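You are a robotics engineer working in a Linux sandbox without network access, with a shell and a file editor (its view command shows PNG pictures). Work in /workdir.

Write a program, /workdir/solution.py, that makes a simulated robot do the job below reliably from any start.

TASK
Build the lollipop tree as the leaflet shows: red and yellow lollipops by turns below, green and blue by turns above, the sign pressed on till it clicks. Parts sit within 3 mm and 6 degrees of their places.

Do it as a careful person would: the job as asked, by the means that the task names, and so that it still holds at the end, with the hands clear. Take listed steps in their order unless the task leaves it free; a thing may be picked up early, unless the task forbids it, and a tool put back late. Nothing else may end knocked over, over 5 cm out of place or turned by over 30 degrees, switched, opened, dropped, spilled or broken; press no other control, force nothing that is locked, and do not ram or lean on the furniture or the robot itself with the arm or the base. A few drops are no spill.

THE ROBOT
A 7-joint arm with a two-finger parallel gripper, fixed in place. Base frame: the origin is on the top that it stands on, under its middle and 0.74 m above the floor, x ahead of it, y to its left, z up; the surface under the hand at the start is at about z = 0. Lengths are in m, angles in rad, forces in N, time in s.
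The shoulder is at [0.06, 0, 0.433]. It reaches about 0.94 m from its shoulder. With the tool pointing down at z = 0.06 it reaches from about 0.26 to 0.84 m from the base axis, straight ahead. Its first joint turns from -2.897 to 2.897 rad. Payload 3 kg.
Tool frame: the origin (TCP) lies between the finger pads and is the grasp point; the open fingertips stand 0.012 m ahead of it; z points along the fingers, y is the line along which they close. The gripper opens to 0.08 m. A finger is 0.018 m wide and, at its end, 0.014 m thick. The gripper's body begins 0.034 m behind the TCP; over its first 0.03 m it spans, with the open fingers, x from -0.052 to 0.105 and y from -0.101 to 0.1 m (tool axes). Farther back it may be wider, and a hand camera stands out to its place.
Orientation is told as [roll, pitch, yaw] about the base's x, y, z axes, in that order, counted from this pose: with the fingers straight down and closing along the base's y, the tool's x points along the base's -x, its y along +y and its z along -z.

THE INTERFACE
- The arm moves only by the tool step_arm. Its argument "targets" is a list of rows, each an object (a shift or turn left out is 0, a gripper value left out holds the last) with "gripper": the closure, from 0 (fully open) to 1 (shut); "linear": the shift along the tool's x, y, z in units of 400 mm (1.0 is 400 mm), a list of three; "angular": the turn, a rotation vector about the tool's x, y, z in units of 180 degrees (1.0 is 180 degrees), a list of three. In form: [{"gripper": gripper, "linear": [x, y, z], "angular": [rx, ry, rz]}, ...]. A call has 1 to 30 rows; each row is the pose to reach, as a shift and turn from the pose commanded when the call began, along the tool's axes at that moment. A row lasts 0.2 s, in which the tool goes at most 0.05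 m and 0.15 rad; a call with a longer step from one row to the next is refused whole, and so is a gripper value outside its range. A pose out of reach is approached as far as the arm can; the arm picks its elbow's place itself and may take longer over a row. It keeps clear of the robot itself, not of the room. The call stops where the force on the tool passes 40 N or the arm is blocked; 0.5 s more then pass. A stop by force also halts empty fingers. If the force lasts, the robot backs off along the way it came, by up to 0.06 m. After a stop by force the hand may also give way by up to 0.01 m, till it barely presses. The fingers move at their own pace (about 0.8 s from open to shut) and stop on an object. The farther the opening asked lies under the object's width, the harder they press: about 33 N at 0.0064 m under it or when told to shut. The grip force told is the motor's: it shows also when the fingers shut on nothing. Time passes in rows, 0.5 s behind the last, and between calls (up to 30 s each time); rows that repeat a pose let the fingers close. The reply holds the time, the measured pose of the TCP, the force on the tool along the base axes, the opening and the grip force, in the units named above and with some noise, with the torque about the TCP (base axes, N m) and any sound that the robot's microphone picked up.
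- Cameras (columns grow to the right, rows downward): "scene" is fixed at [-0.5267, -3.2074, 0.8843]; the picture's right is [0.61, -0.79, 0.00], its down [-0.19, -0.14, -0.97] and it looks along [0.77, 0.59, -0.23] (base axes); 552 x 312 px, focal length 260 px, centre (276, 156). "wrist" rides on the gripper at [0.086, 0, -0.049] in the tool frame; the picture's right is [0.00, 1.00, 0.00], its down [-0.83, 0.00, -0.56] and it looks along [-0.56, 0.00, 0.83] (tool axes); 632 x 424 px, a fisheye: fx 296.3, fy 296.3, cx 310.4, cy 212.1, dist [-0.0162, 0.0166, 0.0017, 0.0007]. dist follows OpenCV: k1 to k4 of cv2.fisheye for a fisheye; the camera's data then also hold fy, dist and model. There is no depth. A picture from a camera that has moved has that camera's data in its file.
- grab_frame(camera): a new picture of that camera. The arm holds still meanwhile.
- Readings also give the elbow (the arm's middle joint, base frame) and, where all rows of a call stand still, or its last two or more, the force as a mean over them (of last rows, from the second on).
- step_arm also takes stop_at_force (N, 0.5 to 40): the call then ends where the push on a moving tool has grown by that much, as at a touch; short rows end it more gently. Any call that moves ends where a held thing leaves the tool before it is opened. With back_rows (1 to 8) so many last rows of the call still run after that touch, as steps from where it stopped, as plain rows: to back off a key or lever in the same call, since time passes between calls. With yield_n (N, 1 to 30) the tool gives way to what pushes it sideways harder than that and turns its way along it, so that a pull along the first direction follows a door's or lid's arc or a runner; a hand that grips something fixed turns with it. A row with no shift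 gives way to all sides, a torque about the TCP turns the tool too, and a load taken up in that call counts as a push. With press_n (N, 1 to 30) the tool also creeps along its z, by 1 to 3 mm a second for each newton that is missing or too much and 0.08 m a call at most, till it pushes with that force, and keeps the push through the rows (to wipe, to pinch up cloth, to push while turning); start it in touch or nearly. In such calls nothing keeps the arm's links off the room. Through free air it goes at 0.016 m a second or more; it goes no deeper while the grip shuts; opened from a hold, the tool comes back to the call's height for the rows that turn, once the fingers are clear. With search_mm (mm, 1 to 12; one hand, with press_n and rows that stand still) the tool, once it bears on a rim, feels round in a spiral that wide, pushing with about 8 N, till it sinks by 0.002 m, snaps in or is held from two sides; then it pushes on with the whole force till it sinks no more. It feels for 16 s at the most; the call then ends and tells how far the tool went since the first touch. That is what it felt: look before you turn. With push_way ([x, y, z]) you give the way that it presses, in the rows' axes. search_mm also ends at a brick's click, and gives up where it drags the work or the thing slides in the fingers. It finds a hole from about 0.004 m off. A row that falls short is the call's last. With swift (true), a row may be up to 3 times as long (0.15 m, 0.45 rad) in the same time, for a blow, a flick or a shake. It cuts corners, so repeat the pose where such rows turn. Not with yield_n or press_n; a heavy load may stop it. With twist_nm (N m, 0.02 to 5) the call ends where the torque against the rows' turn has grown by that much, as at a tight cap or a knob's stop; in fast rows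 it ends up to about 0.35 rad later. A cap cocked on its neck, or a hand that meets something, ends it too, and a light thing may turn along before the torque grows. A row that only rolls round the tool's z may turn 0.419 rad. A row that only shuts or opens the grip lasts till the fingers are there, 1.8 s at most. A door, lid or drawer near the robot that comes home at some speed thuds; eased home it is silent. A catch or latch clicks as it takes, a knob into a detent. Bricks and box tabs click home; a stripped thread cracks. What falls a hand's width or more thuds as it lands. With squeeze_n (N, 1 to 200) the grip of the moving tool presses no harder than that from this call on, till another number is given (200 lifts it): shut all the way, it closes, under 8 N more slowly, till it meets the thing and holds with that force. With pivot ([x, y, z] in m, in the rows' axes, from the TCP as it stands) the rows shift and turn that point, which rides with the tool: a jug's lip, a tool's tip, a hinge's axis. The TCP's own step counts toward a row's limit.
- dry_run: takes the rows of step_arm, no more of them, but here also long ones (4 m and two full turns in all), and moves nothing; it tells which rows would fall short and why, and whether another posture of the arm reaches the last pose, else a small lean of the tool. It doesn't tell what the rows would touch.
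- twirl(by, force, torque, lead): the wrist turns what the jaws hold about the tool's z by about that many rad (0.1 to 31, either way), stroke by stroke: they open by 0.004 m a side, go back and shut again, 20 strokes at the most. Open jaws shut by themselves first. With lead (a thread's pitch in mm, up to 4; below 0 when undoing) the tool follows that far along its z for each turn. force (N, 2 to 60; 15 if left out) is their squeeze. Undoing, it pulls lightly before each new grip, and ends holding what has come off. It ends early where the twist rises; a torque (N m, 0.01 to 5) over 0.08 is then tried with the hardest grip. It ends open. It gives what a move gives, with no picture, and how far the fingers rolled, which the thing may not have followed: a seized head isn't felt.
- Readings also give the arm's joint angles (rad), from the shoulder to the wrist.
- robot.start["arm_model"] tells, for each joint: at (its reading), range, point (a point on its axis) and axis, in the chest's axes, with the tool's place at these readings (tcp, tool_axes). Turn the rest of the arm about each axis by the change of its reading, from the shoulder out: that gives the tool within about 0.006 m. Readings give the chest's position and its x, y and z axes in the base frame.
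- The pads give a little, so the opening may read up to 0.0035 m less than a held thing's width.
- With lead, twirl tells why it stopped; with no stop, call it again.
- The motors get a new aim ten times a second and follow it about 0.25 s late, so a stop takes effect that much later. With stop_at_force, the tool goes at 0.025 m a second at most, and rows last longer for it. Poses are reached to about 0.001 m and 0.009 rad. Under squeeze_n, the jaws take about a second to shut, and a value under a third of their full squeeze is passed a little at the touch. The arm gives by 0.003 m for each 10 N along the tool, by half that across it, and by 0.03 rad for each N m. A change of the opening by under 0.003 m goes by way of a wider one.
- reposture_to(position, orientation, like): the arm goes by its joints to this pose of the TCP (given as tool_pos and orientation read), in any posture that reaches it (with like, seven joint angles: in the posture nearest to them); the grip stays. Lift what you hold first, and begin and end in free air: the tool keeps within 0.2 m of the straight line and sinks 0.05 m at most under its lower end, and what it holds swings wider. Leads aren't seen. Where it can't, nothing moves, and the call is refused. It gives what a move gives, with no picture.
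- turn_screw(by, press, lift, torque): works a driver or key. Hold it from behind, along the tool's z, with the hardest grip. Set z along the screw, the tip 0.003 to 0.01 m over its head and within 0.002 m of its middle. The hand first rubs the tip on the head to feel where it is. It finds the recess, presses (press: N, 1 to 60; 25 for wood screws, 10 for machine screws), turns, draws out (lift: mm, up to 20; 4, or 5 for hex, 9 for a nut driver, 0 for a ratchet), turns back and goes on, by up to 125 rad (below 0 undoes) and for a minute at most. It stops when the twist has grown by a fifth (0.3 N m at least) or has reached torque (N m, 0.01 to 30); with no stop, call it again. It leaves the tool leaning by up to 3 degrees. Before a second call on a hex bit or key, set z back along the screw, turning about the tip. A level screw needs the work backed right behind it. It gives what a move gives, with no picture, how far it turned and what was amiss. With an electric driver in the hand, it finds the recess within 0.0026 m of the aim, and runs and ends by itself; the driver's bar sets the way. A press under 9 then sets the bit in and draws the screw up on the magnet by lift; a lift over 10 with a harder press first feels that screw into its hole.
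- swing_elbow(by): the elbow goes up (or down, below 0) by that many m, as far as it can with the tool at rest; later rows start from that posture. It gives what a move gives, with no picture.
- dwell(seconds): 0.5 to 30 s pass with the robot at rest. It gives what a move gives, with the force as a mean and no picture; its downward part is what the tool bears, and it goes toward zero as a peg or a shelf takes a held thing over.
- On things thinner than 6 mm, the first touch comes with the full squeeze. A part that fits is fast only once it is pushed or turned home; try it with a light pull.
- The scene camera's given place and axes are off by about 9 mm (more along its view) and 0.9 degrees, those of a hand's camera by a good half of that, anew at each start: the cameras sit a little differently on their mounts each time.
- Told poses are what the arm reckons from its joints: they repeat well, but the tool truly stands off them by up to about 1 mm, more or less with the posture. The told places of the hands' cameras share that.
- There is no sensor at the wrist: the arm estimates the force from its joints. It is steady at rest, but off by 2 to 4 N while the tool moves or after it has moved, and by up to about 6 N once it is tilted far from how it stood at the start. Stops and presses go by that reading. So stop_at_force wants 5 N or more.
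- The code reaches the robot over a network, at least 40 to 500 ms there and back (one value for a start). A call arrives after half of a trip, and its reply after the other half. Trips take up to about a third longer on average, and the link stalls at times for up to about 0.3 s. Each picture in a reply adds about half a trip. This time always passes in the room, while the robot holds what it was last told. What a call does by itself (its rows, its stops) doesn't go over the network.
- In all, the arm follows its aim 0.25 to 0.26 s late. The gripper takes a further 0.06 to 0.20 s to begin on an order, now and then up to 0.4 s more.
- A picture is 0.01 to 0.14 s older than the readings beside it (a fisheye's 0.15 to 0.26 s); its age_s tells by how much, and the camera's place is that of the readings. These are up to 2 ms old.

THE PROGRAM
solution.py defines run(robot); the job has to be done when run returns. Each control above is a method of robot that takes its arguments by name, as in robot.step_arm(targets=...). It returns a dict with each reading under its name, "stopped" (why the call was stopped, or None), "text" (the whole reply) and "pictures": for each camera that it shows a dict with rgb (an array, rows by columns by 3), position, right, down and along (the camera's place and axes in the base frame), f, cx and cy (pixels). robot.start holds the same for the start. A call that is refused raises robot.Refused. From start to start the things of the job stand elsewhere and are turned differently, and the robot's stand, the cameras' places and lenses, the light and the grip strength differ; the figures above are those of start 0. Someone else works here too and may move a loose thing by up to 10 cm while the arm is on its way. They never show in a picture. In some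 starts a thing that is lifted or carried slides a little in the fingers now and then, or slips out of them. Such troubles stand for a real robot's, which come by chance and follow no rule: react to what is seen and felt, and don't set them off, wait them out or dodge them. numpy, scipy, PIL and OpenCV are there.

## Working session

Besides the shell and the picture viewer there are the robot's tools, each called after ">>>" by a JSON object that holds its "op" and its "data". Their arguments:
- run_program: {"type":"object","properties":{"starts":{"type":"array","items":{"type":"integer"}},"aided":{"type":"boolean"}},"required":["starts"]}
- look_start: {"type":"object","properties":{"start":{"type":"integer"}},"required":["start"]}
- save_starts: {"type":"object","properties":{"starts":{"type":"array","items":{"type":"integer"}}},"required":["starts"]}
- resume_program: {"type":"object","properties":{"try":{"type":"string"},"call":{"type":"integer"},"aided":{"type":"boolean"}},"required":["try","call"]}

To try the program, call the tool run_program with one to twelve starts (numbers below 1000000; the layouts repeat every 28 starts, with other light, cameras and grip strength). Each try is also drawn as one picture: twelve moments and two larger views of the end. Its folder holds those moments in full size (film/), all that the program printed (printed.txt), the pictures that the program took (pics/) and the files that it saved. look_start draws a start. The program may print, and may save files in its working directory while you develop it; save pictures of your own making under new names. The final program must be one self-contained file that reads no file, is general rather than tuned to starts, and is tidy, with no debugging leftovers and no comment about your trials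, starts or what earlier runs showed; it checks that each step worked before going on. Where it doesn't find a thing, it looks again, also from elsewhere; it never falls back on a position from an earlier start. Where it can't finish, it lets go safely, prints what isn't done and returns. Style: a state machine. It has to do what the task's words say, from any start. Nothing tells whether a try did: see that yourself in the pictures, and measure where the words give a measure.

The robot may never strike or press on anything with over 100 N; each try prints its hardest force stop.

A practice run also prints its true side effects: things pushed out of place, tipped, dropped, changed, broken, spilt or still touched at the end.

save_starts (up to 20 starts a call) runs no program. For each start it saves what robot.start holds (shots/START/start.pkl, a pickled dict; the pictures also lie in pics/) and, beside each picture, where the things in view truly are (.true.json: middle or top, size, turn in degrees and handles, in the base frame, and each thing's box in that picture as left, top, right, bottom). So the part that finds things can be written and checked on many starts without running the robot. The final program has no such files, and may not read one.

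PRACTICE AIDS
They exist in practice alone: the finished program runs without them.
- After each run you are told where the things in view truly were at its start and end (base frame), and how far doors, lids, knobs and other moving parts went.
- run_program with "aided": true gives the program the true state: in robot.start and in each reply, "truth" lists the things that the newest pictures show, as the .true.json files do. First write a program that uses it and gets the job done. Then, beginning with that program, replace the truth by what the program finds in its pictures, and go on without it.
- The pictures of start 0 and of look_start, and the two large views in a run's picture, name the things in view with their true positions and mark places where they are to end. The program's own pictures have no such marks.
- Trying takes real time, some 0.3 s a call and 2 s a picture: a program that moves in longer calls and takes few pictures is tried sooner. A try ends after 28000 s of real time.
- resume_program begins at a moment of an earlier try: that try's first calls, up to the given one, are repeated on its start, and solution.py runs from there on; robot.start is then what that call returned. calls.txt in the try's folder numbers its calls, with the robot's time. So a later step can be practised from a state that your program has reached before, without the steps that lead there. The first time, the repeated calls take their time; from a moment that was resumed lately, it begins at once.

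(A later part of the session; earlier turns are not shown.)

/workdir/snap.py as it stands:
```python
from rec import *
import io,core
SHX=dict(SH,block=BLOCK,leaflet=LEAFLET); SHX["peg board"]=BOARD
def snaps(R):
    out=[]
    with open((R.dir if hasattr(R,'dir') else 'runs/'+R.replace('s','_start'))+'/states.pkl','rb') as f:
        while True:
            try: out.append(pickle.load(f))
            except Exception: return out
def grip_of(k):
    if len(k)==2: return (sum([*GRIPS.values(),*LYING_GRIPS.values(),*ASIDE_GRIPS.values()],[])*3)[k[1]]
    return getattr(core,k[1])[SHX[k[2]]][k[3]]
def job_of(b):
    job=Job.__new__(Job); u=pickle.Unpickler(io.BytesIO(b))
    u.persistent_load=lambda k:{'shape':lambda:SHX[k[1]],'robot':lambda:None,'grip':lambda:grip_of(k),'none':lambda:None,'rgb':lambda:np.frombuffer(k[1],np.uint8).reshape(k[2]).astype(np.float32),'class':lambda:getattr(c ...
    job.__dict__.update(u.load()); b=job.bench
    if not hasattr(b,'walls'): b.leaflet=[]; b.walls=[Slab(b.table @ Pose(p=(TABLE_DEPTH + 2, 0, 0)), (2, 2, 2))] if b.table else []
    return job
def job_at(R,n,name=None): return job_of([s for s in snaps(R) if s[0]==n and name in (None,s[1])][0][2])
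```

>>> {"op": "run_program", "data": {"starts": [59,40,41,45,50,52,36,54]}}

```text
start 59: the program ran to its end; ended at 1195 s after 674 calls; force stops 0; side effects: none; picture: runs/028_start59/film.png
truly, at the start (base frame, m): tree foot middle [0.548, -0.159, 0.093], turned 117.0 degrees; large lollipop middle [0.672, -0.448, 0.055], turned 151.0 degrees; large lollipop middle [0.252, -0.054, 0.055], turned 148.0 degrees; large lollipop middle [0.606, -0.469, 0.055], turned -129.0 degrees; large lollipop middle [0.22, -0.114, 0.055], turned -132.0 degrees; large lollipop middle [0.588, -0.402, 0.055], turned -9.0 degrees; large lollipop middle [0.267, -0.098, 0.055], turned -12.0 degrees; large lollipop middle [0.648, -0.492, 0.055], turned 71.0 degrees; large tier middle [0.75, -0.266, 0.017], turned 129.0 degrees; large lollipop middle [0.238, -0.007, 0.055], turned 108.0 degrees; large lollipop middle [0.63, -0.426, 0.055], turned -169.0 degrees; large lollipop middle [0.564, -0.446, 0.055], turned -129.0 degrees; small tier middle [0.44, 0.028, 0.017], turned 149.0 degrees; spacer tube middle [0.398, 0.154, 0.034], turned 129.0 degrees; swirl sign middle [0.353, 0.208, 0.051], turned -171.0 degrees; peg board middle [0.376, 0.181, 0.013], turned 129.0 degrees
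truly, at the end (base frame, m): tree foot middle [0.548, -0.159, 0.093], turned 117.0 degrees; large lollipop middle [0.488, -0.112, 0.094], turned 92.0 degrees; large lollipop middle [0.557, -0.233, 0.094], turned 97.0 degrees; large lollipop middle [0.502, -0.218, 0.094], turned -17.0 degrees; large lollipop middle [0.622, -0.148, 0.094], turned -86.0 degrees; large lollipop middle [0.607, -0.204, 0.094], turned -157.0 degrees; large lollipop middle [0.538, -0.084, 0.094], turned 170.0 degrees; large lollipop middle [0.594, -0.099, 0.094], turned 39.0 degrees; large lollipop middle [0.473, -0.168, 0.094], turned -60.0 degrees; large tier middle [0.547, -0.158, 0.057], turned 142.0 degrees; large lollipop middle [0.505, -0.125, 0.172], turned -95.0 degrees; large lollipop middle [0.582, -0.117, 0.172], turned 133.0 degrees; large lollipop middle [0.589, -0.194, 0.172], turned 58.0 degrees; large lollipop middle [0.513, -0.201, 0.172], turned 141.0 degrees; small tier middle [0.547, -0.159, 0.135], turned 141.0 degrees; swirl sign middle [0.548, -0.159, 0.208], turned 142.0 degrees
The tree is built.
calls 674 clock 1194.8 real 2028

start 40: the program ran to its end; ended at 1730 s after 851 calls; force stops 0; side effects: none; picture: runs/028_start40/film.png
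truly, at the start (base frame, m): tree foot middle [0.454, 0.063, 0.093], turned 8.0 degrees; large lollipop middle [0.676, 0.13, 0.055], turned 33.0 degrees; large lollipop middle [0.635, 0.184, 0.055], turned 113.0 degrees; large lollipop middle [0.73, 0.173, 0.055], turned 153.0 degrees; large lollipop middle [0.629, 0.135, 0.055], turned -127.0 degrees; large tier middle [0.258, 0.059, 0.017], turned 20.0 degrees; large lollipop middle [0.724, 0.124, 0.055], turned -7.0 degrees; large lollipop middle [0.243, 0.26, 0.055], turned 59.0 degrees; large lollipop middle [0.683, 0.179, 0.055], turned 113.0 degrees; small tier middle [0.661, -0.026, 0.017], turned 15.0 degrees; spacer tube middle [0.824, 0.11, 0.034], turned -24.0 degrees; swirl sign middle [0.888, 0.082, 0.051], turned 36.0 degrees; leaflet middle [0.568, 0.408, 0.133], turned 1.0 degrees; lollipop block middle [0.68, 0.154, 0.015], turned -7.0 degrees; lollipop block middle [0.189, 0.254, 0.015], turned -21.0 degrees
truly, at the end (base frame, m): tree foot middle [0.454, 0.063, 0.093], turned 8.0 degrees; large lollipop middle [0.519, 0.101, 0.094], turned -59.0 degrees; large lollipop middle [0.435, -0.01, 0.094], turned -20.0 degrees; large lollipop middle [0.492, -0.002, 0.094], turned -34.0 degrees; large lollipop middle [0.381, 0.082, 0.094], turned -136.0 degrees; large lollipop middle [0.417, 0.128, 0.094], turned 69.0 degrees; large lollipop middle [0.527, 0.044, 0.094], turned 132.0 degrees; large lollipop middle [0.389, 0.025, 0.094], turned 129.0 degrees; large lollipop middle [0.473, 0.136, 0.094], turned 75.0 degrees; large tier middle [0.454, 0.063, 0.057], turned 30.0 degrees; large lollipop middle [0.426, 0.11, 0.172], turned -148.0 degrees; large lollipop middle [0.407, 0.035, 0.172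], turned -66.0 degrees; large lollipop middle [0.481, 0.016, 0.172], turned -50.0 degrees; large lollipop middle [0.501, 0.09, 0.172], turned -166.0 degrees; small tier middle [0.454, 0.063, 0.135], turned -60.0 degrees; swirl sign middle [0.454, 0.063, 0.208], turned 120.0 degrees
The large tier did not go onto the pole.
The spacer did not go onto the pole.
The small tier did not go onto the pole.
The hand did not get through.
The hand did not get through.
The hand did not get through.
The hand did not get through.
The green lollipop is not where it was.
The stick did not meet the bottom of its socket.
The tree is built.
calls 851 clock 1729.6 real 2633

start 41: the program ran to its end; ended at 1463 s after 614 calls; force stops 0; side effects: none; picture: runs/028_start41/film.png
truly, at the start (base frame, m): tree foot middle [0.457, 0.119, 0.093], turned 10.0 degrees; large lollipop middle [0.204, 0.148, 0.055], turned -15.0 degrees; large lollipop middle [0.744, 0.239, 0.055], turned 23.0 degrees; large lollipop middle [0.263, 0.184, 0.055], turned 65.0 degrees; large lollipop middle [0.714, 0.3, 0.055], turned 103.0 degrees; large lollipop middle [0.805, 0.271, 0.055], turned 143.0 degrees; large lollipop middle [0.296, 0.123, 0.055], turned -175.0 degrees; large lollipop middle [0.699, 0.252, 0.055], turned -137.0 degrees; large lollipop middle [0.216, 0.196, 0.055], turned -95.0 degrees; large tier middle [0.286, -0.005, 0.017], turned 2.0 degrees; large lollipop middle [0.79, 0.224, 0.055], turned -17.0 degrees; large lollipop middle [0.249, 0.137, 0.055], turned 25.0 degrees; large lollipop middle [0.309, 0.172, 0.055], turned 65.0 degrees; large lollipop middle [0.759, 0.286, 0.055], turned 103.0 degrees; small tier middle [0.659, 0.094, 0.017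], turned 0.0 degrees; leaflet middle [0.378, 0.452, 0.133], turned 5.0 degrees
truly, at the end (base frame, m): tree foot middle [0.457, 0.119, 0.093], turned 10.0 degrees; large lollipop middle [0.517, 0.165, 0.094], turned -116.0 degrees; large lollipop middle [0.447, 0.045, 0.094], turned 156.0 degrees; large lollipop middle [0.503, 0.06, 0.094], turned -14.0 degrees; large lollipop middle [0.382, 0.129, 0.094], turned -68.0 degrees; large lollipop middle [0.411, 0.179, 0.094], turned -74.0 degrees; large lollipop middle [0.531, 0.109, 0.094], turned -23.0 degrees; large lollipop middle [0.397, 0.073, 0.094], turned -50.0 degrees; large lollipop middle [0.467, 0.194, 0.094], turned -104.0 degrees; large tier middle [0.457, 0.119, 0.057], turned 38.0 degrees; large lollipop middle [0.424, 0.162, 0.172], turned 32.0 degrees; large lollipop middle [0.5, 0.152, 0.172], turned 11.0 degrees; large lollipop middle [0.489, 0.075, 0.172], turned -175.0 degrees; large lollipop middle [0.413, 0.086, 0.172], turned -163.0 degrees; small tier middle [0.457, 0.119, 0.135], turned 37.0 degrees; swirl sign middle [0.457, 0.119, 0.208], turned 127.0 degrees
The tree is built.
calls 614 clock 1463.0 real 2076

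start 45: the simulator could not run this start; take another

start 50: the simulator could not run this start; take another

start 52: the program ran to its end; ended at 1784 s after 809 calls; force stops 0; side effects: none; picture: runs/028_start52/film.png
truly, at the start (base frame, m): tree foot middle [0.539, 0.023, 0.093], turned 8.0 degrees; large lollipop middle [0.281, 0.158, 0.055], turned 5.0 degrees; large lollipop middle [0.812, 0.127, 0.055], turned 8.0 degrees; large lollipop middle [0.325, 0.213, 0.055], turned 85.0 degrees; large lollipop middle [0.798, 0.194, 0.055], turned 88.0 degrees; large lollipop middle [0.88, 0.143, 0.055], turned 128.0 degrees; large lollipop middle [0.377, 0.167, 0.055], turned -155.0 degrees; large lollipop middle [0.772, 0.151, 0.055], turned -152.0 degrees; large lollipop middle [0.277, 0.208, 0.055], turned -75.0 degrees; large tier middle [0.317, -0.018, 0.017], turned 3.0 degrees; large lollipop middle [0.853, 0.1, 0.055], turned -32.0 degrees; large lollipop middle [0.328, 0.164, 0.055], turned 45.0 degrees; large lollipop middle [0.372, 0.217, 0.055], turned 85.0 degrees; large lollipop middle [0.839, 0.168, 0.055], turned 88.0 degrees; small tier middle [0.701, -0.058, 0.017], turned 14.0 degrees; spacer tube middle [0.837, -0.087, 0.034], turned 38.0 degrees
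truly, at the end (base frame, m): tree foot middle [0.539, 0.023, 0.093], turned 8.0 degrees; large lollipop middle [0.281, 0.158, 0.055], turned 5.0 degrees; large lollipop middle [0.812, 0.127, 0.055], turned 8.0 degrees; large lollipop middle [0.324, 0.213, 0.055], turned 85.0 degrees; large lollipop middle [0.798, 0.194, 0.055], turned 88.0 degrees; large lollipop middle [0.88, 0.143, 0.055], turned 128.0 degrees; large lollipop middle [0.377, 0.167, 0.055], turned -155.0 degrees; large lollipop middle [0.772, 0.151, 0.055], turned -152.0 degrees; large lollipop middle [0.277, 0.208, 0.055], turned -75.0 degrees; large tier middle [0.538, 0.023, 0.057], turned 25.0 degrees; large lollipop middle [0.853, 0.1, 0.055], turned -32.0 degrees; large lollipop middle [0.328, 0.164, 0.055], turned 45.0 degrees; large lollipop middle [0.718, -0.005, 0.01], turned -170.0 degrees; large lollipop middle [0.839, 0.168, 0.055], turned 88.0 degrees; small tier middle [0.539, 0.023, 0.135], turned 160.0 degrees; swirl sign middle [0.349, -0.072, 0.024], turned -40.0 degrees
The spacer did not go onto the pole.
The way to the part was barred.
The small tier is not where it was.
The sign is not where it was.
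The sign is not where it was.
The sign has not clicked.
The sign has not clicked.
The sign has not clicked.
The sign has slid in the fingers.
The sign has slid in the fingers.
The sign has not clicked.
The sign has slid in the fingers.
The sign has slid in the fingers.
The sign has not clicked.
The sign has not clicked.
The sign has slid in the fingers.
The sign has slid in the fingers.
The sign has not clicked.
What is needed next is not to be seen or not to be reached.
Not on the tree: 1 x sign, 4 x red lollipop, 4 x yellow lollipop, 2 x green lollipop, 2 x blue lollipop
calls 809 clock 1783.2 real 2832

start 36: the simulator could not run this start; take another

start 54: the simulator could not run this start; take another
```

```bash
cd /workdir; python3 t_rep.py 028s52 | cut -c1-170 | head -150
```

```text
[33] stock 16 [] TRUE []
[33] large tier [317.3, -18.2, -0.0]  ( 6.11 (-0.35 0.0) 0.0 0.0) 0.6
[60] ok
[60] spacer [838.3, -87.2, 12.0]  ( 6.11 (0.25 0.0) 0.0 0.0) 0.0
[81] thread SETBACK The spacer did not go onto the pole. | stopped in row 8: the force on the tool changed by as much as w
[99] ok
[99] small tier [701.9, -57.6, 0.0]  ( 2.27 (0.0 0.0) 0.0 0.0) 0.04
[99] approach SETBACK The way to the part was barred. |
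[131] stock 14 [] TRUE []
[131] small tier [701.4, -57.8, 0.0]  ( 5.59 (-0.2 0.0) 0.0 0.0) 0.04
[131] approach SETBACK The small tier is not where it was. |
[175] stock 14 [] TRUE []
[175] small tier [737.2, 8.9, 0.0]  ( 5.59 (0.0 0.0) 0.0 0.0) 0.04
[199] ok
[199] sign [894.5, -44.1, 12.0]  ( 0.52 (0.6 0.0) 0.0 0.0) 0.93
[199] approach SETBACK The sign is not where it was. |
[248] stock 13 [] TRUE []
[248] sign [893.4, -43.7, 12.0]  ( 0.52 (0.6 0.0) 0.0 0.0) 1.99
[248] approach SETBACK The sign is not where it was. |
[293] stock 13 [] TRUE []
[293] sign [893.2, -43.7, 12.0]  ( -0.87 (0.6 0.0) 0.0 0.0) 2.1
[316] press_on SETBACK The sign has not clicked. | stopped in row 6: the force on the tool changed by as much as was aske
[344] stock 12 [] TRUE []
[355] press_on SETBACK The sign has not clicked. | stopped in row 6: the force on the tool changed by as much as was aske
[368] press_on SETBACK The sign has not clicked. | stopped in row 6: the force on the tool changed by as much as was aske
[372] align SETBACK The sign has slid in the fingers. |
[401] stock 12 [] TRUE []
[410] align SETBACK The sign has slid in the fingers. |
[429] press_on SETBACK The sign has not clicked. | stopped in row 7: the force on the tool changed by as much as was aske
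[445] align SETBACK The sign has slid in the fingers. |
[475] stock 12 [] TRUE []
[487] align SETBACK The sign has slid in the fingers. |
[508] press_on SETBACK The sign has not clicked. | stopped in row 5: the force on the tool changed by as much as was aske
[529] press_on SETBACK The sign has not clicked. | stopped in row 6: the force on the tool changed by as much as was aske
[557] stock 12 [] TRUE []
[574] align SETBACK The sign has slid in the fingers. |
[592] align SETBACK The sign has slid in the fingers. |
[610] press_on SETBACK The sign has not clicked. | stopped in row 7: the force on the tool changed by as much as was aske
[612] lay_down
[652] stock 12 [] TRUE []
[661] stock 13 ['sig[408, 320, -18]t10'] TRUE []
[661] green lollipop [372.7, 216.3, 89.0] aside ( 0.87 (-0.7 0.0) 0.0 0.0) 0.24
[673] lay_down
[716] stock 13 ['gre[658, -82, 16]t81', 'sig[668, 393, 65]t9'] TRUE []
[716] green lollipop [658.0, -82.2, 16.0] aside ( 1.57 (-1.3 0.0) 0.0 0.0) 0.11
[729] lay_down
[770] stock 13 ['gre[725, -39, 16]t81', 'sig[552, 377, 21]t34'] TRUE []
[779] stock 13 ['gre[724, -39, 16]t81', 'sig[551, 375, 23]t34'] TRUE []
[789] stock 13 ['gre[724, -39, 16]t81', 'sig[551, 375, 23]t34'] TRUE []
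[809] stock 13 ['gre[724, -39, 16]t81', 'sig[667, 383, 60]t12'] TRUE []
[809] search SETBACK What is needed next is not to be seen or not to be reached. |
[809] finish
```

```bash
cd /workdir; cat src/70_job.py
```

```text
# ---------------------------------------------------------------- the job

TOUCH, BUMP = 6.0, 12.0
MOST_SETBACKS, MOST_MISSES = 24, 7
AIMS = 0.0013 * np.array([(0, 0, 0), (0, 0, 0), (1, 0, 0), (-1, 0, 0), (0, 1, 0), (0, -1, 0), (2, 0, 0), (-2, 0, 0)])
SIDES = (-1.55, 0.0, 1.55, 3.1)


def high_outlooks(place, sides=SIDES):
    yaws = bearing(outwards(place)) + np.array(sides)
    return [Pose(tool_axes(yaw, -0.3), place * FLAT - 0.08 * heading(yaw) + 0.41 * UP) for yaw in yaws]


def low_outlooks(place, height, sides=SIDES):
    yaws = bearing(outwards(place)) + np.array(sides[::-1])
    return [Pose(tool_axes(yaw), place * FLAT - 0.02 * heading(yaw) + height * UP) for yaw in yaws]


def table_rounds(table):
    """Rounds of outlooks from one end of the table to the other: along its middle, its front and its back."""
    rows = [[table([depth, side, 0]) for side in (-0.45, -0.22, 0.22, 0.45)] for depth in (0.28, 0.12, 0.44)]
    return [[pose for place in row if norm(outwards(place)) > 0.25 for pose in high_outlooks(place, SIDES[:3])]
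            for row in rows]


def backdrop_outlooks(spots, here):
    """Poses in which the load is seen against the bare table, in light from one side and another."""
    spots = sorted(spots[:BACKDROPS], key=lambda spot: norm(spot - here))
    views = [(spot, bearing(outwards(spot)) + side, height) for height in (0.19, 0.28) for spot in spots
             for side in (0, 1.3, -1.3, 2.8)]
    return [Pose(tool_axes(yaw), spot - 0.07 * heading(yaw) + height * UP) for spot, yaw, height in views]


class Setback(Exception):
    """A step has not worked. The places that it names have to be looked at again."""

    def __init__(self, reason, *places):
        super().__init__(reason)
        self.places = list(places)


def require(condition, reason, *places):
    if not condition:
        raise Setback(reason, *places)


class Job:
    """The state machine: each state is a method that returns the next one. A setback in any of
    them leads to `recover`."""

    def __init__(self, robot):
        self.arm = Arm(robot)
        self.bench = Bench(self.arm.kinematics)
        self.views, self.rounds, self.doubtful, self.way_back = [], [], [], []
        self.part = self.grip = self.socket = self.pick = self.route = self.load_view = None
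        self.built, self.setbacks, self.misses, self.pole_seen = 0, 0, 0, False

    def run(self, state):
        while state != self.finish and self.setbacks < MOST_SETBACKS:
            try:
                state = state()
            except (Setback, ValueError, IndexError) as trouble:
                print(trouble)
                self.doubtful += getattr(trouble, 'places', [])
                self.setbacks, state = self.setbacks + 1, self.recover
        self.finish()

    # ---- moves that the states share

    def go(self, posture):
        """Travels to the posture. Where no way shows from a low place, the hand is first raised with care."""
        arm = self.arm
        while not (postures := self.bench.travel(arm.posture, posture, arm.gap, arm.load)):
            if arm.pose.p[2] > 0.3 or not arm.move(arm.pose.shifted(0.06 * UP), step=0.01, stop_at_force=BUMP):
                return False
        return arm.travel(postures)

    def advance(self, pose):
        """Goes on to the pose with care, and notes the way back."""
        self.way_back.insert(0, self.arm.pose)
        require(self.arm.move(pose, step=0.01, rest=1, stop_at_force=BUMP), 'The hand did not get through.')

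    def views_from(self, poses):
        """Yields a view from each of the poses that can be reached."""
        arm = self.arm
        for pose, posture in self.bench.stations(poses, arm.gap, arm.load):
            if self.go(posture):
                arm.move(pose)
                yield arm.look(learn_seat=not self.bench.tree)
            require(not arm.load or self.holding(), 'The part has left the fingers.')

    def retreat(self):
        self.arm.move(*self.way_back, step=0.01)
        self.way_back = []

    def holding(self):
        return self.arm.gap > self.grip.width / 2

    def push(self, beyond, force):
        """Goes in along the route, at most that far beyond its end, till the force is met. Tells how
        far short of the end it stopped."""
        arm, end = self.arm, self.route.contact
        way = unit(end.p - self.route.near.p)
        arm.move(end.shifted(beyond * way), step=0.002, stop_at_force=force)
        require(self.holding(), 'The part has left the fingers.')
        return (end.p - arm.pose.p) @ way

    def go_aside(self):
        """Takes the load to a free spot, or else to where it came from."""
        ways = (self.bench.way_down(self.arm.load, self.grip, most_lean) for most_lean in (0.75, 0.35, 0.0))
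        self.route = next(filter(None, ways), self.pick)
        return self.go(self.route.posture) and self.holding()

    def let_go(self):
        """Lowers the load till it touches, and opens the fingers."""
        arm, top = self.arm, self.arm.pose
        height = Part(arm.load.shape, top @ arm.load.pose).bottom()
        arm.move(top.shifted((0.012 - height) * UP), step=0.01, stop_at_force=BUMP)
        arm.move(arm.pose.shifted(-0.012 * UP * (not arm.stopped)), step=0.002, stop_at_force=TOUCH)
        arm.set_gap(self.grip.opening)
        arm.load = None
        self.doubtful.append(arm.pose.p)
        arm.move(arm.pose @ BACK_OFF, top, step=0.02)

    # ---- states: taking stock

    def seek_foot(self):
        """Looks about from where the hand is till the foot shows, and then at the foot from all sides."""
        views, here = [self.arm.look()], self.arm.pose.p
        for side in SIDES + SIDES:
            for guess in standing_places(FOOT, Chart(views, 0.4 * heading(0.0), 0.8))[:1]:
                self.views = list(self.views_from(high_outlooks(guess)))
                views += self.views
                for place in standing_places(FOOT, Chart(self.views or views, guess, 0.25))[:1]:
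                    self.views += self.views_from(low_outlooks(place, 0.27))
                    if len(self.views) > 3 and self.bench.calibrate(self.views, place):
                        self.rounds = table_rounds(self.bench.table)
                        return self.take_stock
            views += self.views_from([Pose(tool_axes(bearing(here) + side), here * FLAT + HIGH_TRAVEL * UP)])
        return self.finish

    def survey(self):
        """Starts afresh with views of the tree and of the places in doubt."""
        bench, tree = self.bench, self.bench.tree.guide.pose.p
        if not self.arm.load:
            self.arm.set_gap(FULL_GAP)
        places = [bench.outlook_place(place) for place in self.doubtful[-1:] if norm((place - tree) * FLAT) > 0.12]
        outlooks = [pose for place in places for pose in low_outlooks(place, TRAVEL_HEIGHT, SIDES[:3])]
        self.rounds = [outlooks + high_outlooks(tree) + low_outlooks(tree, TRAVEL_HEIGHT), *table_rounds(bench.table)]
        self.views, self.doubtful = [self.arm.look()], []
        return self.search

    def search(self):
        """Adds the next round of views. When none is left, all that has been given up gets a new chance."""
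        if not self.rounds:
            self.setbacks += MOST_SETBACKS // 3
            self.bench.failed_routes, self.bench.mirages = [], []
            raise Setback('What is needed next is not to be seen or not to be reached.')
        self.views += self.views_from([pose.shifted(0.07 * UP * bool(self.arm.load)) for pose in self.rounds.pop(0)])
        return self.take_stock if len(self.views) > 3 else self.search

    def take_stock(self):
        if not self.bench.take_stock(self.views, self.arm.load, self.arm.heard_click()):
            return self.search
        return self.gauge if self.arm.load else self.choose

    def choose(self):
        """Picks the next part. Without one, the table is looked over before the job is ended."""
        built = len(self.bench.tree.parts())
        if built > self.built:
            self.built, self.setbacks, self.bench.mirages = built, 0, []
        plan = next(filter(None, self.bench.plans()), None)
        if plan:
            self.part, self.route, self.socket = plan
            self.grip, self.views = self.route.choice[0], []
            return self.approach
        if not self.views:
            return self.survey
        return self.search if self.bench.tree.wanted() else self.finish

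    # ---- states: taking a part

    def approach(self):
        """Brings the open fingers round the part, and finds it anew at each stage."""
        arm, part, views = self.arm, self.part, []
        planned = self.route.contact
        require(self.go(self.route.posture) and arm.set_gap(self.grip.opening), 'The way to the part was barred.')
        for stage in ('hover', 'near', 'contact'):
            self.advance(getattr(self.route, stage))
            views.append(arm.look())
            found, score = self.bench.refind(part, views)
            if score < 0.35:
                self.bench.mirages.append(part.middle())
                raise Setback(f'The {part.shape.name} is not where it was.', part.middle())
            part.pose = found.pose
            self.route = pick_route(part, *self.route.choice)
            distance, angle = planned.gap_to(self.route.contact)
            if distance > 0.012 or angle > 0.25:
                return self.replan
        self.load_view = views[-1]
        return self.grasp

    def replan(self):
        """Chooses anew, since the part does not lie as the route to it took for granted."""
        self.retreat()
        self.setbacks += 1
        return self.choose

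    def grasp(self):
        arm, part, route, grip = self.arm, self.part, self.route, self.grip
        arm.set_gap(0.0)
        if abs(arm.gap - grip.width) > 0.004:
            arm.set_gap(grip.opening)
            raise Setback(f'The grip on the {part.shape.name} missed.', part.middle())
        turned = upright((0, 0, 0), grip.askew(route.choice[1]))
        arm.load = Part(part.shape, arm.pose.inverse() @ part.pose @ turned)
        self.bench.loose.remove(part)
        self.pick, self.misses = route, 0
        lifted_off = arm.move(route.off, step=0.01, stop_at_force=BUMP)
        arm.move(route.hover, rest=1)
        route.posture, self.way_back = arm.posture, []
        require(lifted_off and self.holding(), f'The {part.shape.name} was not lifted.')
        return self.lay_down if self.socket is ASIDE else self.gauge

    def gauge(self):
        """Measures how the part sits in the fingers, before changing backgrounds till two measures agree."""
        arm, load, measures = self.arm, self.arm.load, []
        outlooks = backdrop_outlooks(self.bench.spots, arm.pose.p)[self.misses // 2 % 3::3]
        for view in itertools.chain([arm.look()], itertools.islice(self.views_from(outlooks), 6)):
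            require(self.holding(), 'The part has left the fingers.')
            moved = has_moved(load, self.load_view, view)
            found = gauged(load, view, moved)
            settled = found and borne_out(found, measures + [load] * (not moved))
            if settled:
                arm.load, self.load_view, self.views = settled, view, []
                return self.carry
            measures += [found] * bool(found)
        self.misses += 2
        raise Setback(f'The {load.shape.name} is not clearly seen in the fingers.')

    def carry(self):
        load = self.arm.load
        sockets = [socket for shape, socket in self.bench.tree.wanted() if shape is load.shape]
        for self.socket in sorted(sockets, key=lambda socket: socket != self.socket):
            route = self.bench.way_home(load, self.grip, self.socket)
            if route:
                self.route = route
                require(self.go(route.posture), 'The way to the tree was cut short.')
                return self.align
        return self.lay_down

    def lay_down(self):
        """Sets down a part that can't go to its place as it is held, to take it up anew."""
        require(self.go_aside(), 'The way to a free spot was cut short.')
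        self.let_go()
        self.setbacks += 1
        return self.survey

    # ---- states: putting a part on

    def align(self):
        """Brings the part just before its place, finding the tree anew at each stage."""
        arm, tree, load = self.arm, self.bench.tree, self.arm.load
        guide = tree.part(self.socket[0]) if self.socket else tree.guide
        aimed = Part(load.shape, load.pose.shifted(AIMS[self.misses % len(AIMS)]))
        for stage in ('hover', 'near', 'near', 'near'):
            self.advance(getattr(self.route, stage))
            view = arm.look()
            require(self.holding() and (self.setbacks % 4 == 3 or not has_moved(load, self.load_view, view)),
                    f'The {load.shape.name} has slid in the fingers.')
            self.pole_seen = tree.track(guide, [view])
            require(self.pole_seen is not False, 'The tree is not where it was.', guide.pose.p)
            self.route = home_route(tree, aimed, self.socket, self.route.choice)
            if norm((arm.pose @ load.pose).p - (self.route.near @ load.pose).p) < 0.0008:
                break
        self.misses += 1
        self.advance(self.route.near)
        return self.plant if self.socket else self.press_on if load.shape is SIGN else self.thread

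    def thread(self):
        """Slides a tier or the spacer down the pole. Where the load hid the tree, the pole has to come through."""
        arm, name = self.arm, self.arm.load.shape.name
        self.way_back.insert(0, arm.pose)
        if self.push(0.0, TOUCH) > 0.003:
            threaded = (arm.pose @ arm.load.pose).p[2] < POLE_TOP - 0.006
            require(threaded and self.push(0.0, BUMP) < 0.02, f'The {name} did not go onto the pole.')
        if not self.pole_seen:
            top = arm.load.pose @ Pose(p=arm.load.shape.holes[0].centre + 0.002 * UP)
            share, _ = support(Part(POLE_END, top), [arm.look().of_load()], within=3.0)
            require(share > 0.5, f'The pole does not come through the {name}.', arm.pose.p)
        return self.release

    def press_on(self):
        """Presses the sign on till it clicks."""
        self.way_back.insert(0, self.arm.pose)
        for force in (TOUCH, 2 * TOUCH, 3 * TOUCH):
            if self.push(0.006, force) > 0.01 or self.arm.heard_click():
                break
        require(self.arm.heard_click(), 'The sign has not clicked.')
        return self.release

    def plant(self):
        """Pushes the stick to the bottom of its socket, and by it turns the tier into line."""
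        arm, tree = self.arm, self.bench.tree
        self.way_back.insert(0, arm.pose)
        require(abs(self.push(0.007, TOUCH)) < 0.004, 'The stick did not meet the bottom of its socket.')
        tier = tree.part(self.socket[0])
        tree.track(tier, [arm.look()])
        twist = np.clip(tree.twist(self.socket), -0.2, 0.2)
        if abs(twist) > 0.04:
            pole, eased = upright(tier.pose.p), arm.pose.shifted(0.002 * (arm.pose @ arm.load.pose).axis)
            turns = [pole @ upright((0, 0, 0), angle) @ pole.inverse() for angle in np.linspace(0, twist, 5)]
            if arm.move(*[motion @ eased for motion in turns], stop_at_force=BUMP):
                tier.pose = turns[-1] @ tier.pose
        return self.release

    def release(self):
        arm = self.arm
        hover = arm.pose @ self.route.contact.inverse() @ self.route.hover
        self.part.pose = arm.pose @ arm.load.pose
        require(arm.set_gap(self.grip.opening), 'The fingers did not open.')
        arm.load, self.way_back = None, [hover]
        require(arm.move(arm.pose @ BACK_OFF, hover, step=0.02, rest=1), 'The hand did not come clear.')
        self.way_back = []
        return self.check

    def check(self):
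        """Makes sure that the part has stayed in its place."""
        tree, shape, views = self.bench.tree, self.part.shape, [self.arm.look()]
        if self.socket:
            placed = tree.track(tree.part(self.socket[0]), views) is not False and tree.fill(self.socket, shape.paint, views)
        else:
            placed = (shape is not SIGN or self.arm.heard_click()) and tree.take_on(shape, self.part.pose.yaw, views)
        require(placed, f'The {shape.name} is not seen in its place.', self.part.pose.p)
        return self.choose

    # ---- states: trouble and the end

    def recover(self):
        """Goes back the way that the hand came, and decides what has to be seen again."""
        arm = self.arm
        self.bench.failed_routes += [self.route] * bool(self.route)
        if arm.load and not self.holding():
            print(f'The {arm.load.shape.name} has slipped out of the fingers.')
            arm.load = None
            self.doubtful.append(arm.pose.p)
        self.retreat()
        if not self.bench.tree:
            return self.seek_foot
        if arm.load and (self.misses >= MOST_MISSES or self.socket is ASIDE):
            return self.lay_down
        return self.survey if self.doubtful or not arm.load or self.setbacks % 3 == 0 else self.gauge

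    def finish(self):
        arm, tree = self.arm, self.bench.tree
        self.retreat()
        if arm.load and self.holding():
            self.go_aside()
            self.let_go()
        arm.travel([arm.posture, lifted(arm.kinematics, arm.posture, HIGH_TRAVEL)])
        if not tree:
            print('Not done: the foot of the tree was not found.')
        elif tree.lacking():
            print('Not on the tree: ' + ', '.join(f'{count} x {shape.name}' for shape, count in tree.lacking().items()))
        else:
            print('The tree is built.')


def run(robot):
    job = Job(robot)
    job.run(job.seek_foot)
```

```bash
cd /workdir; ls runs/028_start52 runs/028_start52/film; sed -n 1,400p runs/028_start52/log.txt | cut -c1-220 | awk 'NR>=55 && NR<=150'
```

```text
runs/028_start52:
calls.txt
film
film.png
fits.pkl
log.txt
pics
printed.txt
rec.pkl
solution.py
states.pkl

runs/028_start52/film:
00_0s.png
01_38s.png
02_101s.png
03_165s.png
04_252s.png
05_383s.png
06_532s.png
07_747s.png
08_997s.png
09_1265s.png
10_1534s.png
11_1784s.png
[70] t=129 grasp spacer
[73] t=134 gauge spacer
   fit@74 held spacer x1 score 0.91 shift [0.4, 0.7, -0.2] turn [0.4, 1.6, -0.0]
   has_moved False
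   fit@74 held spacer x1 score 0.91 shift [-0.0, 0.7, 0.1] turn [0.0, 0.0, -0.0]
   fit@74 held spacer x3 score 0.91 shift [1.5, 0.0, 0.1] turn [0.6, 2.3, -0.0]
   gauged [-1.0, 0.7, 0.7]
[74] t=134 carry spacer
   travel [0.16, 0.16, 0.27, 0.27]
   route spacer [838.1, -86.4, 12.4]  2.97 0.0 [ 0.05  0.15  0.01  2.3  -0.01  0.91 -3.17] 6.0s
[76] t=141 align spacer
   fit@78 held spacer x1 score 0.99 shift [1.2, 0.0, -1.0] turn [-0.2, 1.2, -0.0]
   has_moved False
   fit@78 large tier x1 score 1.00 shift [-0.1, -0.5, 0.3] turn [0.2, -0.0, -0.1]
   fit@80 held spacer x1 score 1.00 shift [1.2, 0.0, -1.1] turn [-0.0, 0.7, -0.0]
   has_moved False
   fit@80 large tier x1 score 1.00 shift [-0.2, 0.3, 0.3] turn [0.1, 0.1, -0.0]
[81] t=147 thread spacer
   call 82 step_arm stopped: stopped in row 8: the force on the tool changed by as much a heard: None [0.1, 1.4, 1.2]
   push 67.2
   SETBACK The spacer did not go onto the pole. | stopped in row 8: the force on the tool changed by as much as was aske
[82] t=149 recover spacer
[83] t=151 gauge spacer
   fit@84 held spacer x1 score 0.99 shift [1.1, 0.0, -1.0] turn [-0.3, 1.3, -0.0]
   has_moved False
   fit@84 held spacer x1 score 0.99 shift [0.8, 0.1, -0.9] turn [-0.0, 0.0, 0.0]
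   fit@84 held spacer x3 score 0.99 shift [2.9, -0.1, -0.6] turn [0.7, 6.7, 0.0]
   gauged [1.7, -0.0, -1.3]
   travel [0.27, 0.27, 0.19, 0.19]
   fit@88 held spacer x1 score 0.95 shift [1.0, -0.1, -0.6] turn [0.2, 2.0, -0.0]
   has_moved False
   fit@88 held spacer x1 score 0.95 shift [0.5, -0.0, -0.5] turn [-0.0, 0.0, -0.0]
   fit@88 held spacer x3 score 0.96 shift [3.7, -0.0, -1.1] turn [1.5, 9.1, -0.0]
   gauged [2.4, -0.1, -1.4]
[88] t=158 carry spacer
   travel [0.19, 0.19, 0.27, 0.27]
   route spacer [838.1, -86.4, 12.4]  6.11 0.0 [ 0.05  0.02  0.    2.66  0.06  0.17 -0.09] 1.7s
[89] t=161 align spacer
   fit@91 held spacer x1 score 0.96 shift [-0.0, 0.1, -0.0] turn [0.3, -0.0, -0.0]
   has_moved False
   fit@91 large tier x1 score 0.97 shift [-0.5, 0.9, 0.2] turn [-0.1, -0.1, -0.1]
   fit@93 held spacer x1 score 0.87 shift [-0.2, 0.1, 0.2] turn [0.3, -0.2, -0.0]
   has_moved False
   fit@93 large tier x1 score 0.97 shift [-0.4, -0.1, 0.1] turn [-0.1, -0.1, 0.0]
[94] t=167 thread spacer
   push -0.1
[96] t=176 release spacer
[98] t=180 check spacer
   fit@99 spacer x1 score 0.74 shift [-0.2, -0.1, -0.0] turn [0.0, -0.0, 0.0]
[99] t=180 choose spacer
   route small tier [701.9, -57.6, 0.0]  ( 2.27 (0.0 0.0) 0.0 0.0) 0.04 [-0.09  0.69  0.    1.83  0.    0.62 -2.6 ] 0.1s
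[99] t=180 approach small tier
   travel [0.27, 0.33, 0.33, 0.15]
   SETBACK The way to the part was barred. | 
[103] t=188 recover small tier
[103] t=188 survey small tier
[105] t=190 search small tier
   travel [0.15, 0.33, 0.41, 0.41]
   travel [0.41, 0.41, 0.41, 0.41]
   travel [0.41, 0.41, 0.41, 0.41]
   travel [0.41, 0.41, 0.41, 0.41]
   travel [0.41, 0.41, 0.33, 0.33]
   travel [0.33, 0.33, 0.33, 0.33]
   travel [0.33, 0.33, 0.33, 0.33]
   travel [0.33, 0.33, 0.33, 0.33]
[131] t=227 take_stock small tier
   loose [('small ', [701.4, -57.8, 0.0]), ('yellow', [276.6, 208.5, 89.0]), ('blue l', [840.6, 168.4, 89.0]), ('blue l', [328.3, 164.4, 89.0]), ('red lo', [882.0, 142.9, 89.0]), ('yellow', [377.2, 167.8, 89.0]), ('green
[131] t=227 choose small tier
   route small tier [701.4, -57.8, 0.0]  ( 5.59 (-0.2 0.0) 0.0 0.0) 0.04 [-0.12  0.77  0.02  1.65  0.07  0.92  0.3 ] 0.6s
[131] t=227 approach small tier
   travel [0.33, 0.33, 0.33, 0.15]
   fit@136 small tier x1 score 0.99 shift [-0.3, 0.6, 0.4] turn [-0.1, -0.2, -0.0]
   fit@138 small tier x1 score 0.47 shift [-0.0, 0.0, 0.1] turn [0.0, 0.0, -0.0]
   fit@138 small tier x8 score 0.47 shift [-0.0, 0.0, 0.1] turn [0.0, 0.0, 45.0]
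   SETBACK The small tier is not where it was. | 
[138] t=261 recover small tier
[139] t=265 survey small tier
[141] t=267 search small tier
   travel [0.15, 0.33, 0.33, 0.33]
   travel [0.33, 0.33, 0.33, 0.33]
   travel [0.33, 0.33, 0.33, 0.33]
   travel [0.33, 0.33, 0.41, 0.41]
   travel [0.41, 0.41, 0.41, 0.41]
   travel [0.41, 0.41, 0.41, 0.41]
   travel [0.41, 0.41, 0.41, 0.41]
   travel [0.41, 0.41, 0.33, 0.33]
   travel [0.33, 0.33, 0.33, 0.33]
   travel [0.33, 0.33, 0.33, 0.33]
   travel [0.33, 0.33, 0.33, 0.33]
[175] t=312 take_stock small tier
   fit@175 red head x1 score 0.04 shift [2.1, -14.4, -0.0] turn [0.0, 0.0, -0.0]
   loose [('small ', [737.2, 8.9, 0.0]), ('yellow', [276.5, 208.4, 89.0]), ('blue l', [840.5, 168.3, 89.0]), ('blue l', [328.0, 164.3, 89.0]), ('red lo', [881.3, 143.1, 89.0]), ('yellow', [377.0, 167.7, 89.0]), ('red lo'
[175] t=312 choose small tier
   route small tier [737.2, 8.9, 0.0]  ( 5.59 (0.0 0.0) 0.0 0.0) 0.04 [0.01 0.77 0.   1.67 0.   0.7  0.39] 0.4s
[175] t=312 approach small tier
   travel [0.33, 0.33, 0.33, 0.15]
```

```bash
cd /workdir; cat src/50_arm.py src/45_tree.py
```

```text
# ---------------------------------------------------------------- the arm

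ROW_TURN = 0.12
MOST_ROWS = 30
LONGEST_HOP = np.array([1.1, 0.9, 1.1, 1.1, 1.5, 1.5, 2.6])


class Arm:
    """Moves the tool, works the gripper and takes pictures. Its load is the part that it holds,
    in the tool's frame."""

    def __init__(self, robot):
        self.robot, self.kinematics = robot, Kinematics(robot.start)
        self.offset, self.heard, self.load, self.seats = np.zeros(3), '', None, []
        self.note(robot.start)
        self.rig = Rig(self.told.inverse() @ told_pose(robot.start['pictures']['wrist']))

    def note(self, reply):
        self.told = Pose(Rotation.from_euler('xyz', reply['orientation']).as_matrix() @ TOOL_DOWN, reply['tool_pos'])
        self.posture, self.gap = np.array(reply['joint angles']), reply['finger_gap']
        self.stopped = reply['stopped']
        self.heard += f" {reply.get('heard') or ''}".rstrip()

    @property
    def pose(self):
        """The tool's pose, in the frame in which the camera measures."""
        return self.told.shifted(self.offset)

    def call(self, control, **arguments):
        try:
            self.note(control(**arguments))
        except self.robot.Refused as refusal:
            self.stopped = str(refusal)
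        return not self.stopped

    def near(self, pose):
        distance, angle = self.pose.gap_to(pose)
        return distance < 0.004 and angle < 0.04

    def move(self, *poses, step=0.04, rest=0, **options):
        """Goes along straight lines through the poses; tells whether the last was reached."""
        path = [self.pose]
        for pose in poses:
            start, (distance, angle) = path[-1], path[-1].gap_to(pose)
            count = max(1, int(np.ceil(max(distance / step, angle / ROW_TURN))))
            path += [start.towards(pose, k / count) for k in range(1, count + 1)]
        path = path[1:] + path[-1:] * rest
        for first in range(0, len(path), MOST_ROWS):
            chunk, back = path[first:first + MOST_ROWS], self.pose.inverse()
            rows = [{'linear': (move.p / 0.4).tolist(), 'angular': (turn_of(move.R) / np.pi).tolist()}
                    for move in (back @ pose for pose in chunk)]
            if not (self.call(self.robot.step_arm, targets=rows, **options) and self.near(chunk[-1])):
                return False
        return True

    def hop(self, start, end, splits=3):
        """Goes by the joints from one posture to another. A hop that is refused is taken in halves."""
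        pose = self.kinematics.poses(end)[0]
        orientation = Rotation.from_matrix(pose.R @ TOOL_DOWN.T).as_euler('xyz')
        try:
            self.note(self.robot.reposture_to(position=pose.p.tolist(), orientation=orientation.tolist(),
                                              like=end.tolist()))
        except self.robot.Refused:
            middle = (start + end) / 2
            return splits > 0 and self.hop(start, middle, splits - 1) and self.hop(middle, end, splits - 1)
        return not self.stopped

    def travel(self, postures):
        """Goes through the postures, in hops so short that they are taken as planned. From an obstacle it
        goes back by a hop."""
        for first, last in zip(postures, postures[1:]):
            stations = np.linspace(first, last, int(np.ceil(np.max((np.abs(last - first) - 0.005) / LONGEST_HOP))) + 1)
            for start, end in zip(stations, stations[1:]):
                if not self.hop(start, end):
                    if self.stopped and 'held thing' not in self.stopped:
                        self.hop(self.posture, start)
                    return False
        return True

    def set_gap(self, gap):
        """Opens or shuts the fingers; tells whether they got there."""
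        self.call(self.robot.step_arm, targets=[{'gripper': float(np.clip(1 - gap / FULL_GAP, 0, 1))}])
        return abs(self.gap - gap) < 0.003

    def heard_click(self):
        """Whether a catch has been heard to take, and not to give way since."""
        return max(self.heard.rfind('snap'), self.heard.rfind('click')) > self.heard.rfind('pop')

    def look(self, learn_seat=False):
        view = View(self.robot.grab_frame(camera='wrist')['pictures']['wrist'], self.rig, self.gap, self.load)
        if learn_seat:
            self.seats.append(self.told.inverse() @ view.told)
            self.rig.seat = Pose(Rotation.from_matrix([seat.R for seat in self.seats]).mean().as_matrix(),
                                 np.mean([seat.p for seat in self.seats], 0))
        self.offset = np.clip(view.tool.p - self.told.p, -0.0015, 0.0015)
        return view
# ---------------------------------------------------------------- the tree

SEATS = {LARGE_TIER: 0.040, SPACER: 0.074, SMALL_TIER: 0.118, SIGN: 0.169}
TIER_PAINTS = {LARGE_TIER: ('red', 'yellow'), SMALL_TIER: ('green', 'blue')}


class Tree:
    """The foot, the parts on its pole from the bottom up, and the paint in each filled socket.
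    A socket is a tier's shape and an index."""

    def __init__(self, foot):
        self.stack, self.filled = [foot], {}

    def part(self, shape):
        return next(part for part in self.stack if part.shape is shape)

    @property
    def guide(self):
        """The uppermost wide part, by which the pole is located."""
        return [part for part in self.stack if part.shape not in (SPACER, SIGN)][-1]

    def unstacked(self):
        return list(SEATS)[len(self.stack) - 1:]

    def seat(self, shape, yaw=0.0):
        return upright(self.guide.pose.p * FLAT + SEATS.get(shape, 0.0) * UP, yaw)

    def lollipop_seat(self, tier, index, level=False):
        pose = self.part(tier).pose
        pose = upright(pose.p * FLAT + SEATS[tier] * UP, pose.yaw) if level else pose
        return pose @ tier.mouths[index] @ Pose(p=(0, 0, STICK_REACH - SOCKET_DEPTH))

    def lollipop(self, socket, paint):
        return Part(LOLLIPOPS[paint], self.lollipop_seat(*socket))

    def parts(self, but=None):
        lollipops = [self.lollipop(*entry) for entry in self.filled.items()]
        return [part for part in self.stack if part is not but] + lollipops

    def bearing_from_sign(self, socket):
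        return bearing(self.lollipop_seat(*socket, level=True).axis) - self.part(SIGN).pose.yaw

    def paint_for(self, socket):
        """By turns, and as the leaflet shows from above: reds and greens in line with the sign."""
        tier, index = socket
        first, second = TIER_PAINTS[tier]
        for (other_tier, other), paint in self.filled.items():
            if other_tier is tier:
                return first if (paint == first) == ((index - other) % 2 == 0) else second
        return first if abs(wrap(self.bearing_from_sign(socket), 2 * tier.period)) < tier.period / 2 else second

    def twist(self, socket):
        """How far the socket's tier, which turns freely, has to be turned to stand as in the leaflet."""
        tier = socket[0]
        due = TIER_PAINTS[tier].index(self.paint_for(socket)) * tier.period
        return wrap(due - self.bearing_from_sign(socket), 2 * tier.period)

    def wanted(self):
        """What may go on next, in the leaflet's order: shapes, each with its socket if it has one.
        Sockets on the robot's side, which leave the arm the least choice, come first."""
        for shape in self.unstacked():
            return [(shape, None)]
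        for tier in TIER_PAINTS:
            sockets = [(tier, index) for index in range(len(tier.mouths)) if (tier, index) not in self.filled]
            if sockets:
                sockets.sort(key=lambda socket: norm(self.lollipop_seat(*socket).p))
                return [(LOLLIPOPS[self.paint_for(socket)], socket) for socket in sockets]
        return []

    def lacking(self):
        """How many parts of each shape are not on the tree yet."""
        counts = {shape: 1 for shape in self.unstacked()}
        for tier, paints in TIER_PAINTS.items():
            for paint in paints:
                counts[LOLLIPOPS[paint]] = len(tier.mouths) // 2 - list(self.filled.values()).count(paint)
        return {shape: count for shape, count in counts.items() if count > 0}

    def measure(self, shape, yaw, views, others):
        """The part of this shape as the views show it at its seat, and its likeness."""
        spread = ON_POLE if shape in TIER_PAINTS else LEVEL
        found, score = best_fit(shape, [self.seat(shape, yaw)], views, others, spread)
        if score < 0.8 and shape.period:
            spun = best_fit(shape, [self.seat(shape, yaw + spin) for spin in shape.spins()], views, others, spread)
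            return spun if spun[1] > score + 0.1 else (found, score)
        return found, score

    def shift_to(self, part, pose):
        """Gives one of its parts a new pose and takes the rest along."""
        shift = (pose.p - part.pose.p) * FLAT
        for other in self.stack:
            other.pose = other.pose.shifted(shift)
        part.pose = pose

    def track(self, part, views):
        """Measures one of its parts anew. Tells whether it is as expected, or None if it is hidden."""
        others = self.parts(but=part)
        if len(paint_samples(part, views, others)) < 2 or support(part, views, others)[1] < 40:
            return None
        found, score = self.measure(part.shape, part.pose.yaw, views, others)
        if score < 0.5:
            return False
        self.shift_to(part, found.pose)
        heads = [other for other in self.parts() if other.shape.paint in TIER_PAINTS.get(part.shape, ())]
        samples = [sample for head in heads for sample in paint_samples(head, views, self.stack)]
        return len(samples) < 12 or bool(np.mean(samples) > 0.3)

    def take_on(self, shape, yaw, views):
        """Adds the shape to the stack if the views show it at its seat, and tells so."""
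        found, score = self.measure(shape, yaw, views, self.stack[1:])
        if score < 0.5 or norm(found.pose.p - self.seat(shape).p) > 0.005:
            return False
        self.stack.append(Part(shape, self.seat(shape, found.pose.yaw)))
        return True

    def fill(self, socket, paint, views):
        """Notes the lollipop in the socket if the views show it there, and tells so."""
        if painted(self.lollipop(socket, paint), views, self.stack) > 0.45:
            self.filled[socket] = paint
        return self.filled.get(socket) == paint

    def locate(self, chart, clicked):
        """Finds the tree on the chart and reads anew what is on it; tells whether it was found."""
        views = chart.views
        for shape in self.unstacked()[:1]:
            if shape is not SIGN or clicked:
                self.take_on(shape, 0.0, views)
        guide = self.guide
        places = [guide.pose.p, *standing_places(guide.shape, chart, SEATS.get(guide.shape, 0.0))]
        poses = [upright(place, guide.pose.yaw + spin) for place in places for spin in guide.shape.spins()]
        found, score = best_fit(guide.shape, poses, views)
        if score < 0.4:
            return False
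        self.shift_to(guide, found.pose)
        self.filled = {}
        for part in self.stack[:0:-1]:
            if part.shape.period:
                others = self.parts(but=part)
                part.pose = self.seat(part.shape, self.measure(part.shape, part.pose.yaw, views, others)[0].pose.yaw)
            for paint in TIER_PAINTS.get(part.shape, ()):
                for index in range(len(part.shape.mouths)):
                    self.fill((part.shape, index), paint, views)
        return True
```

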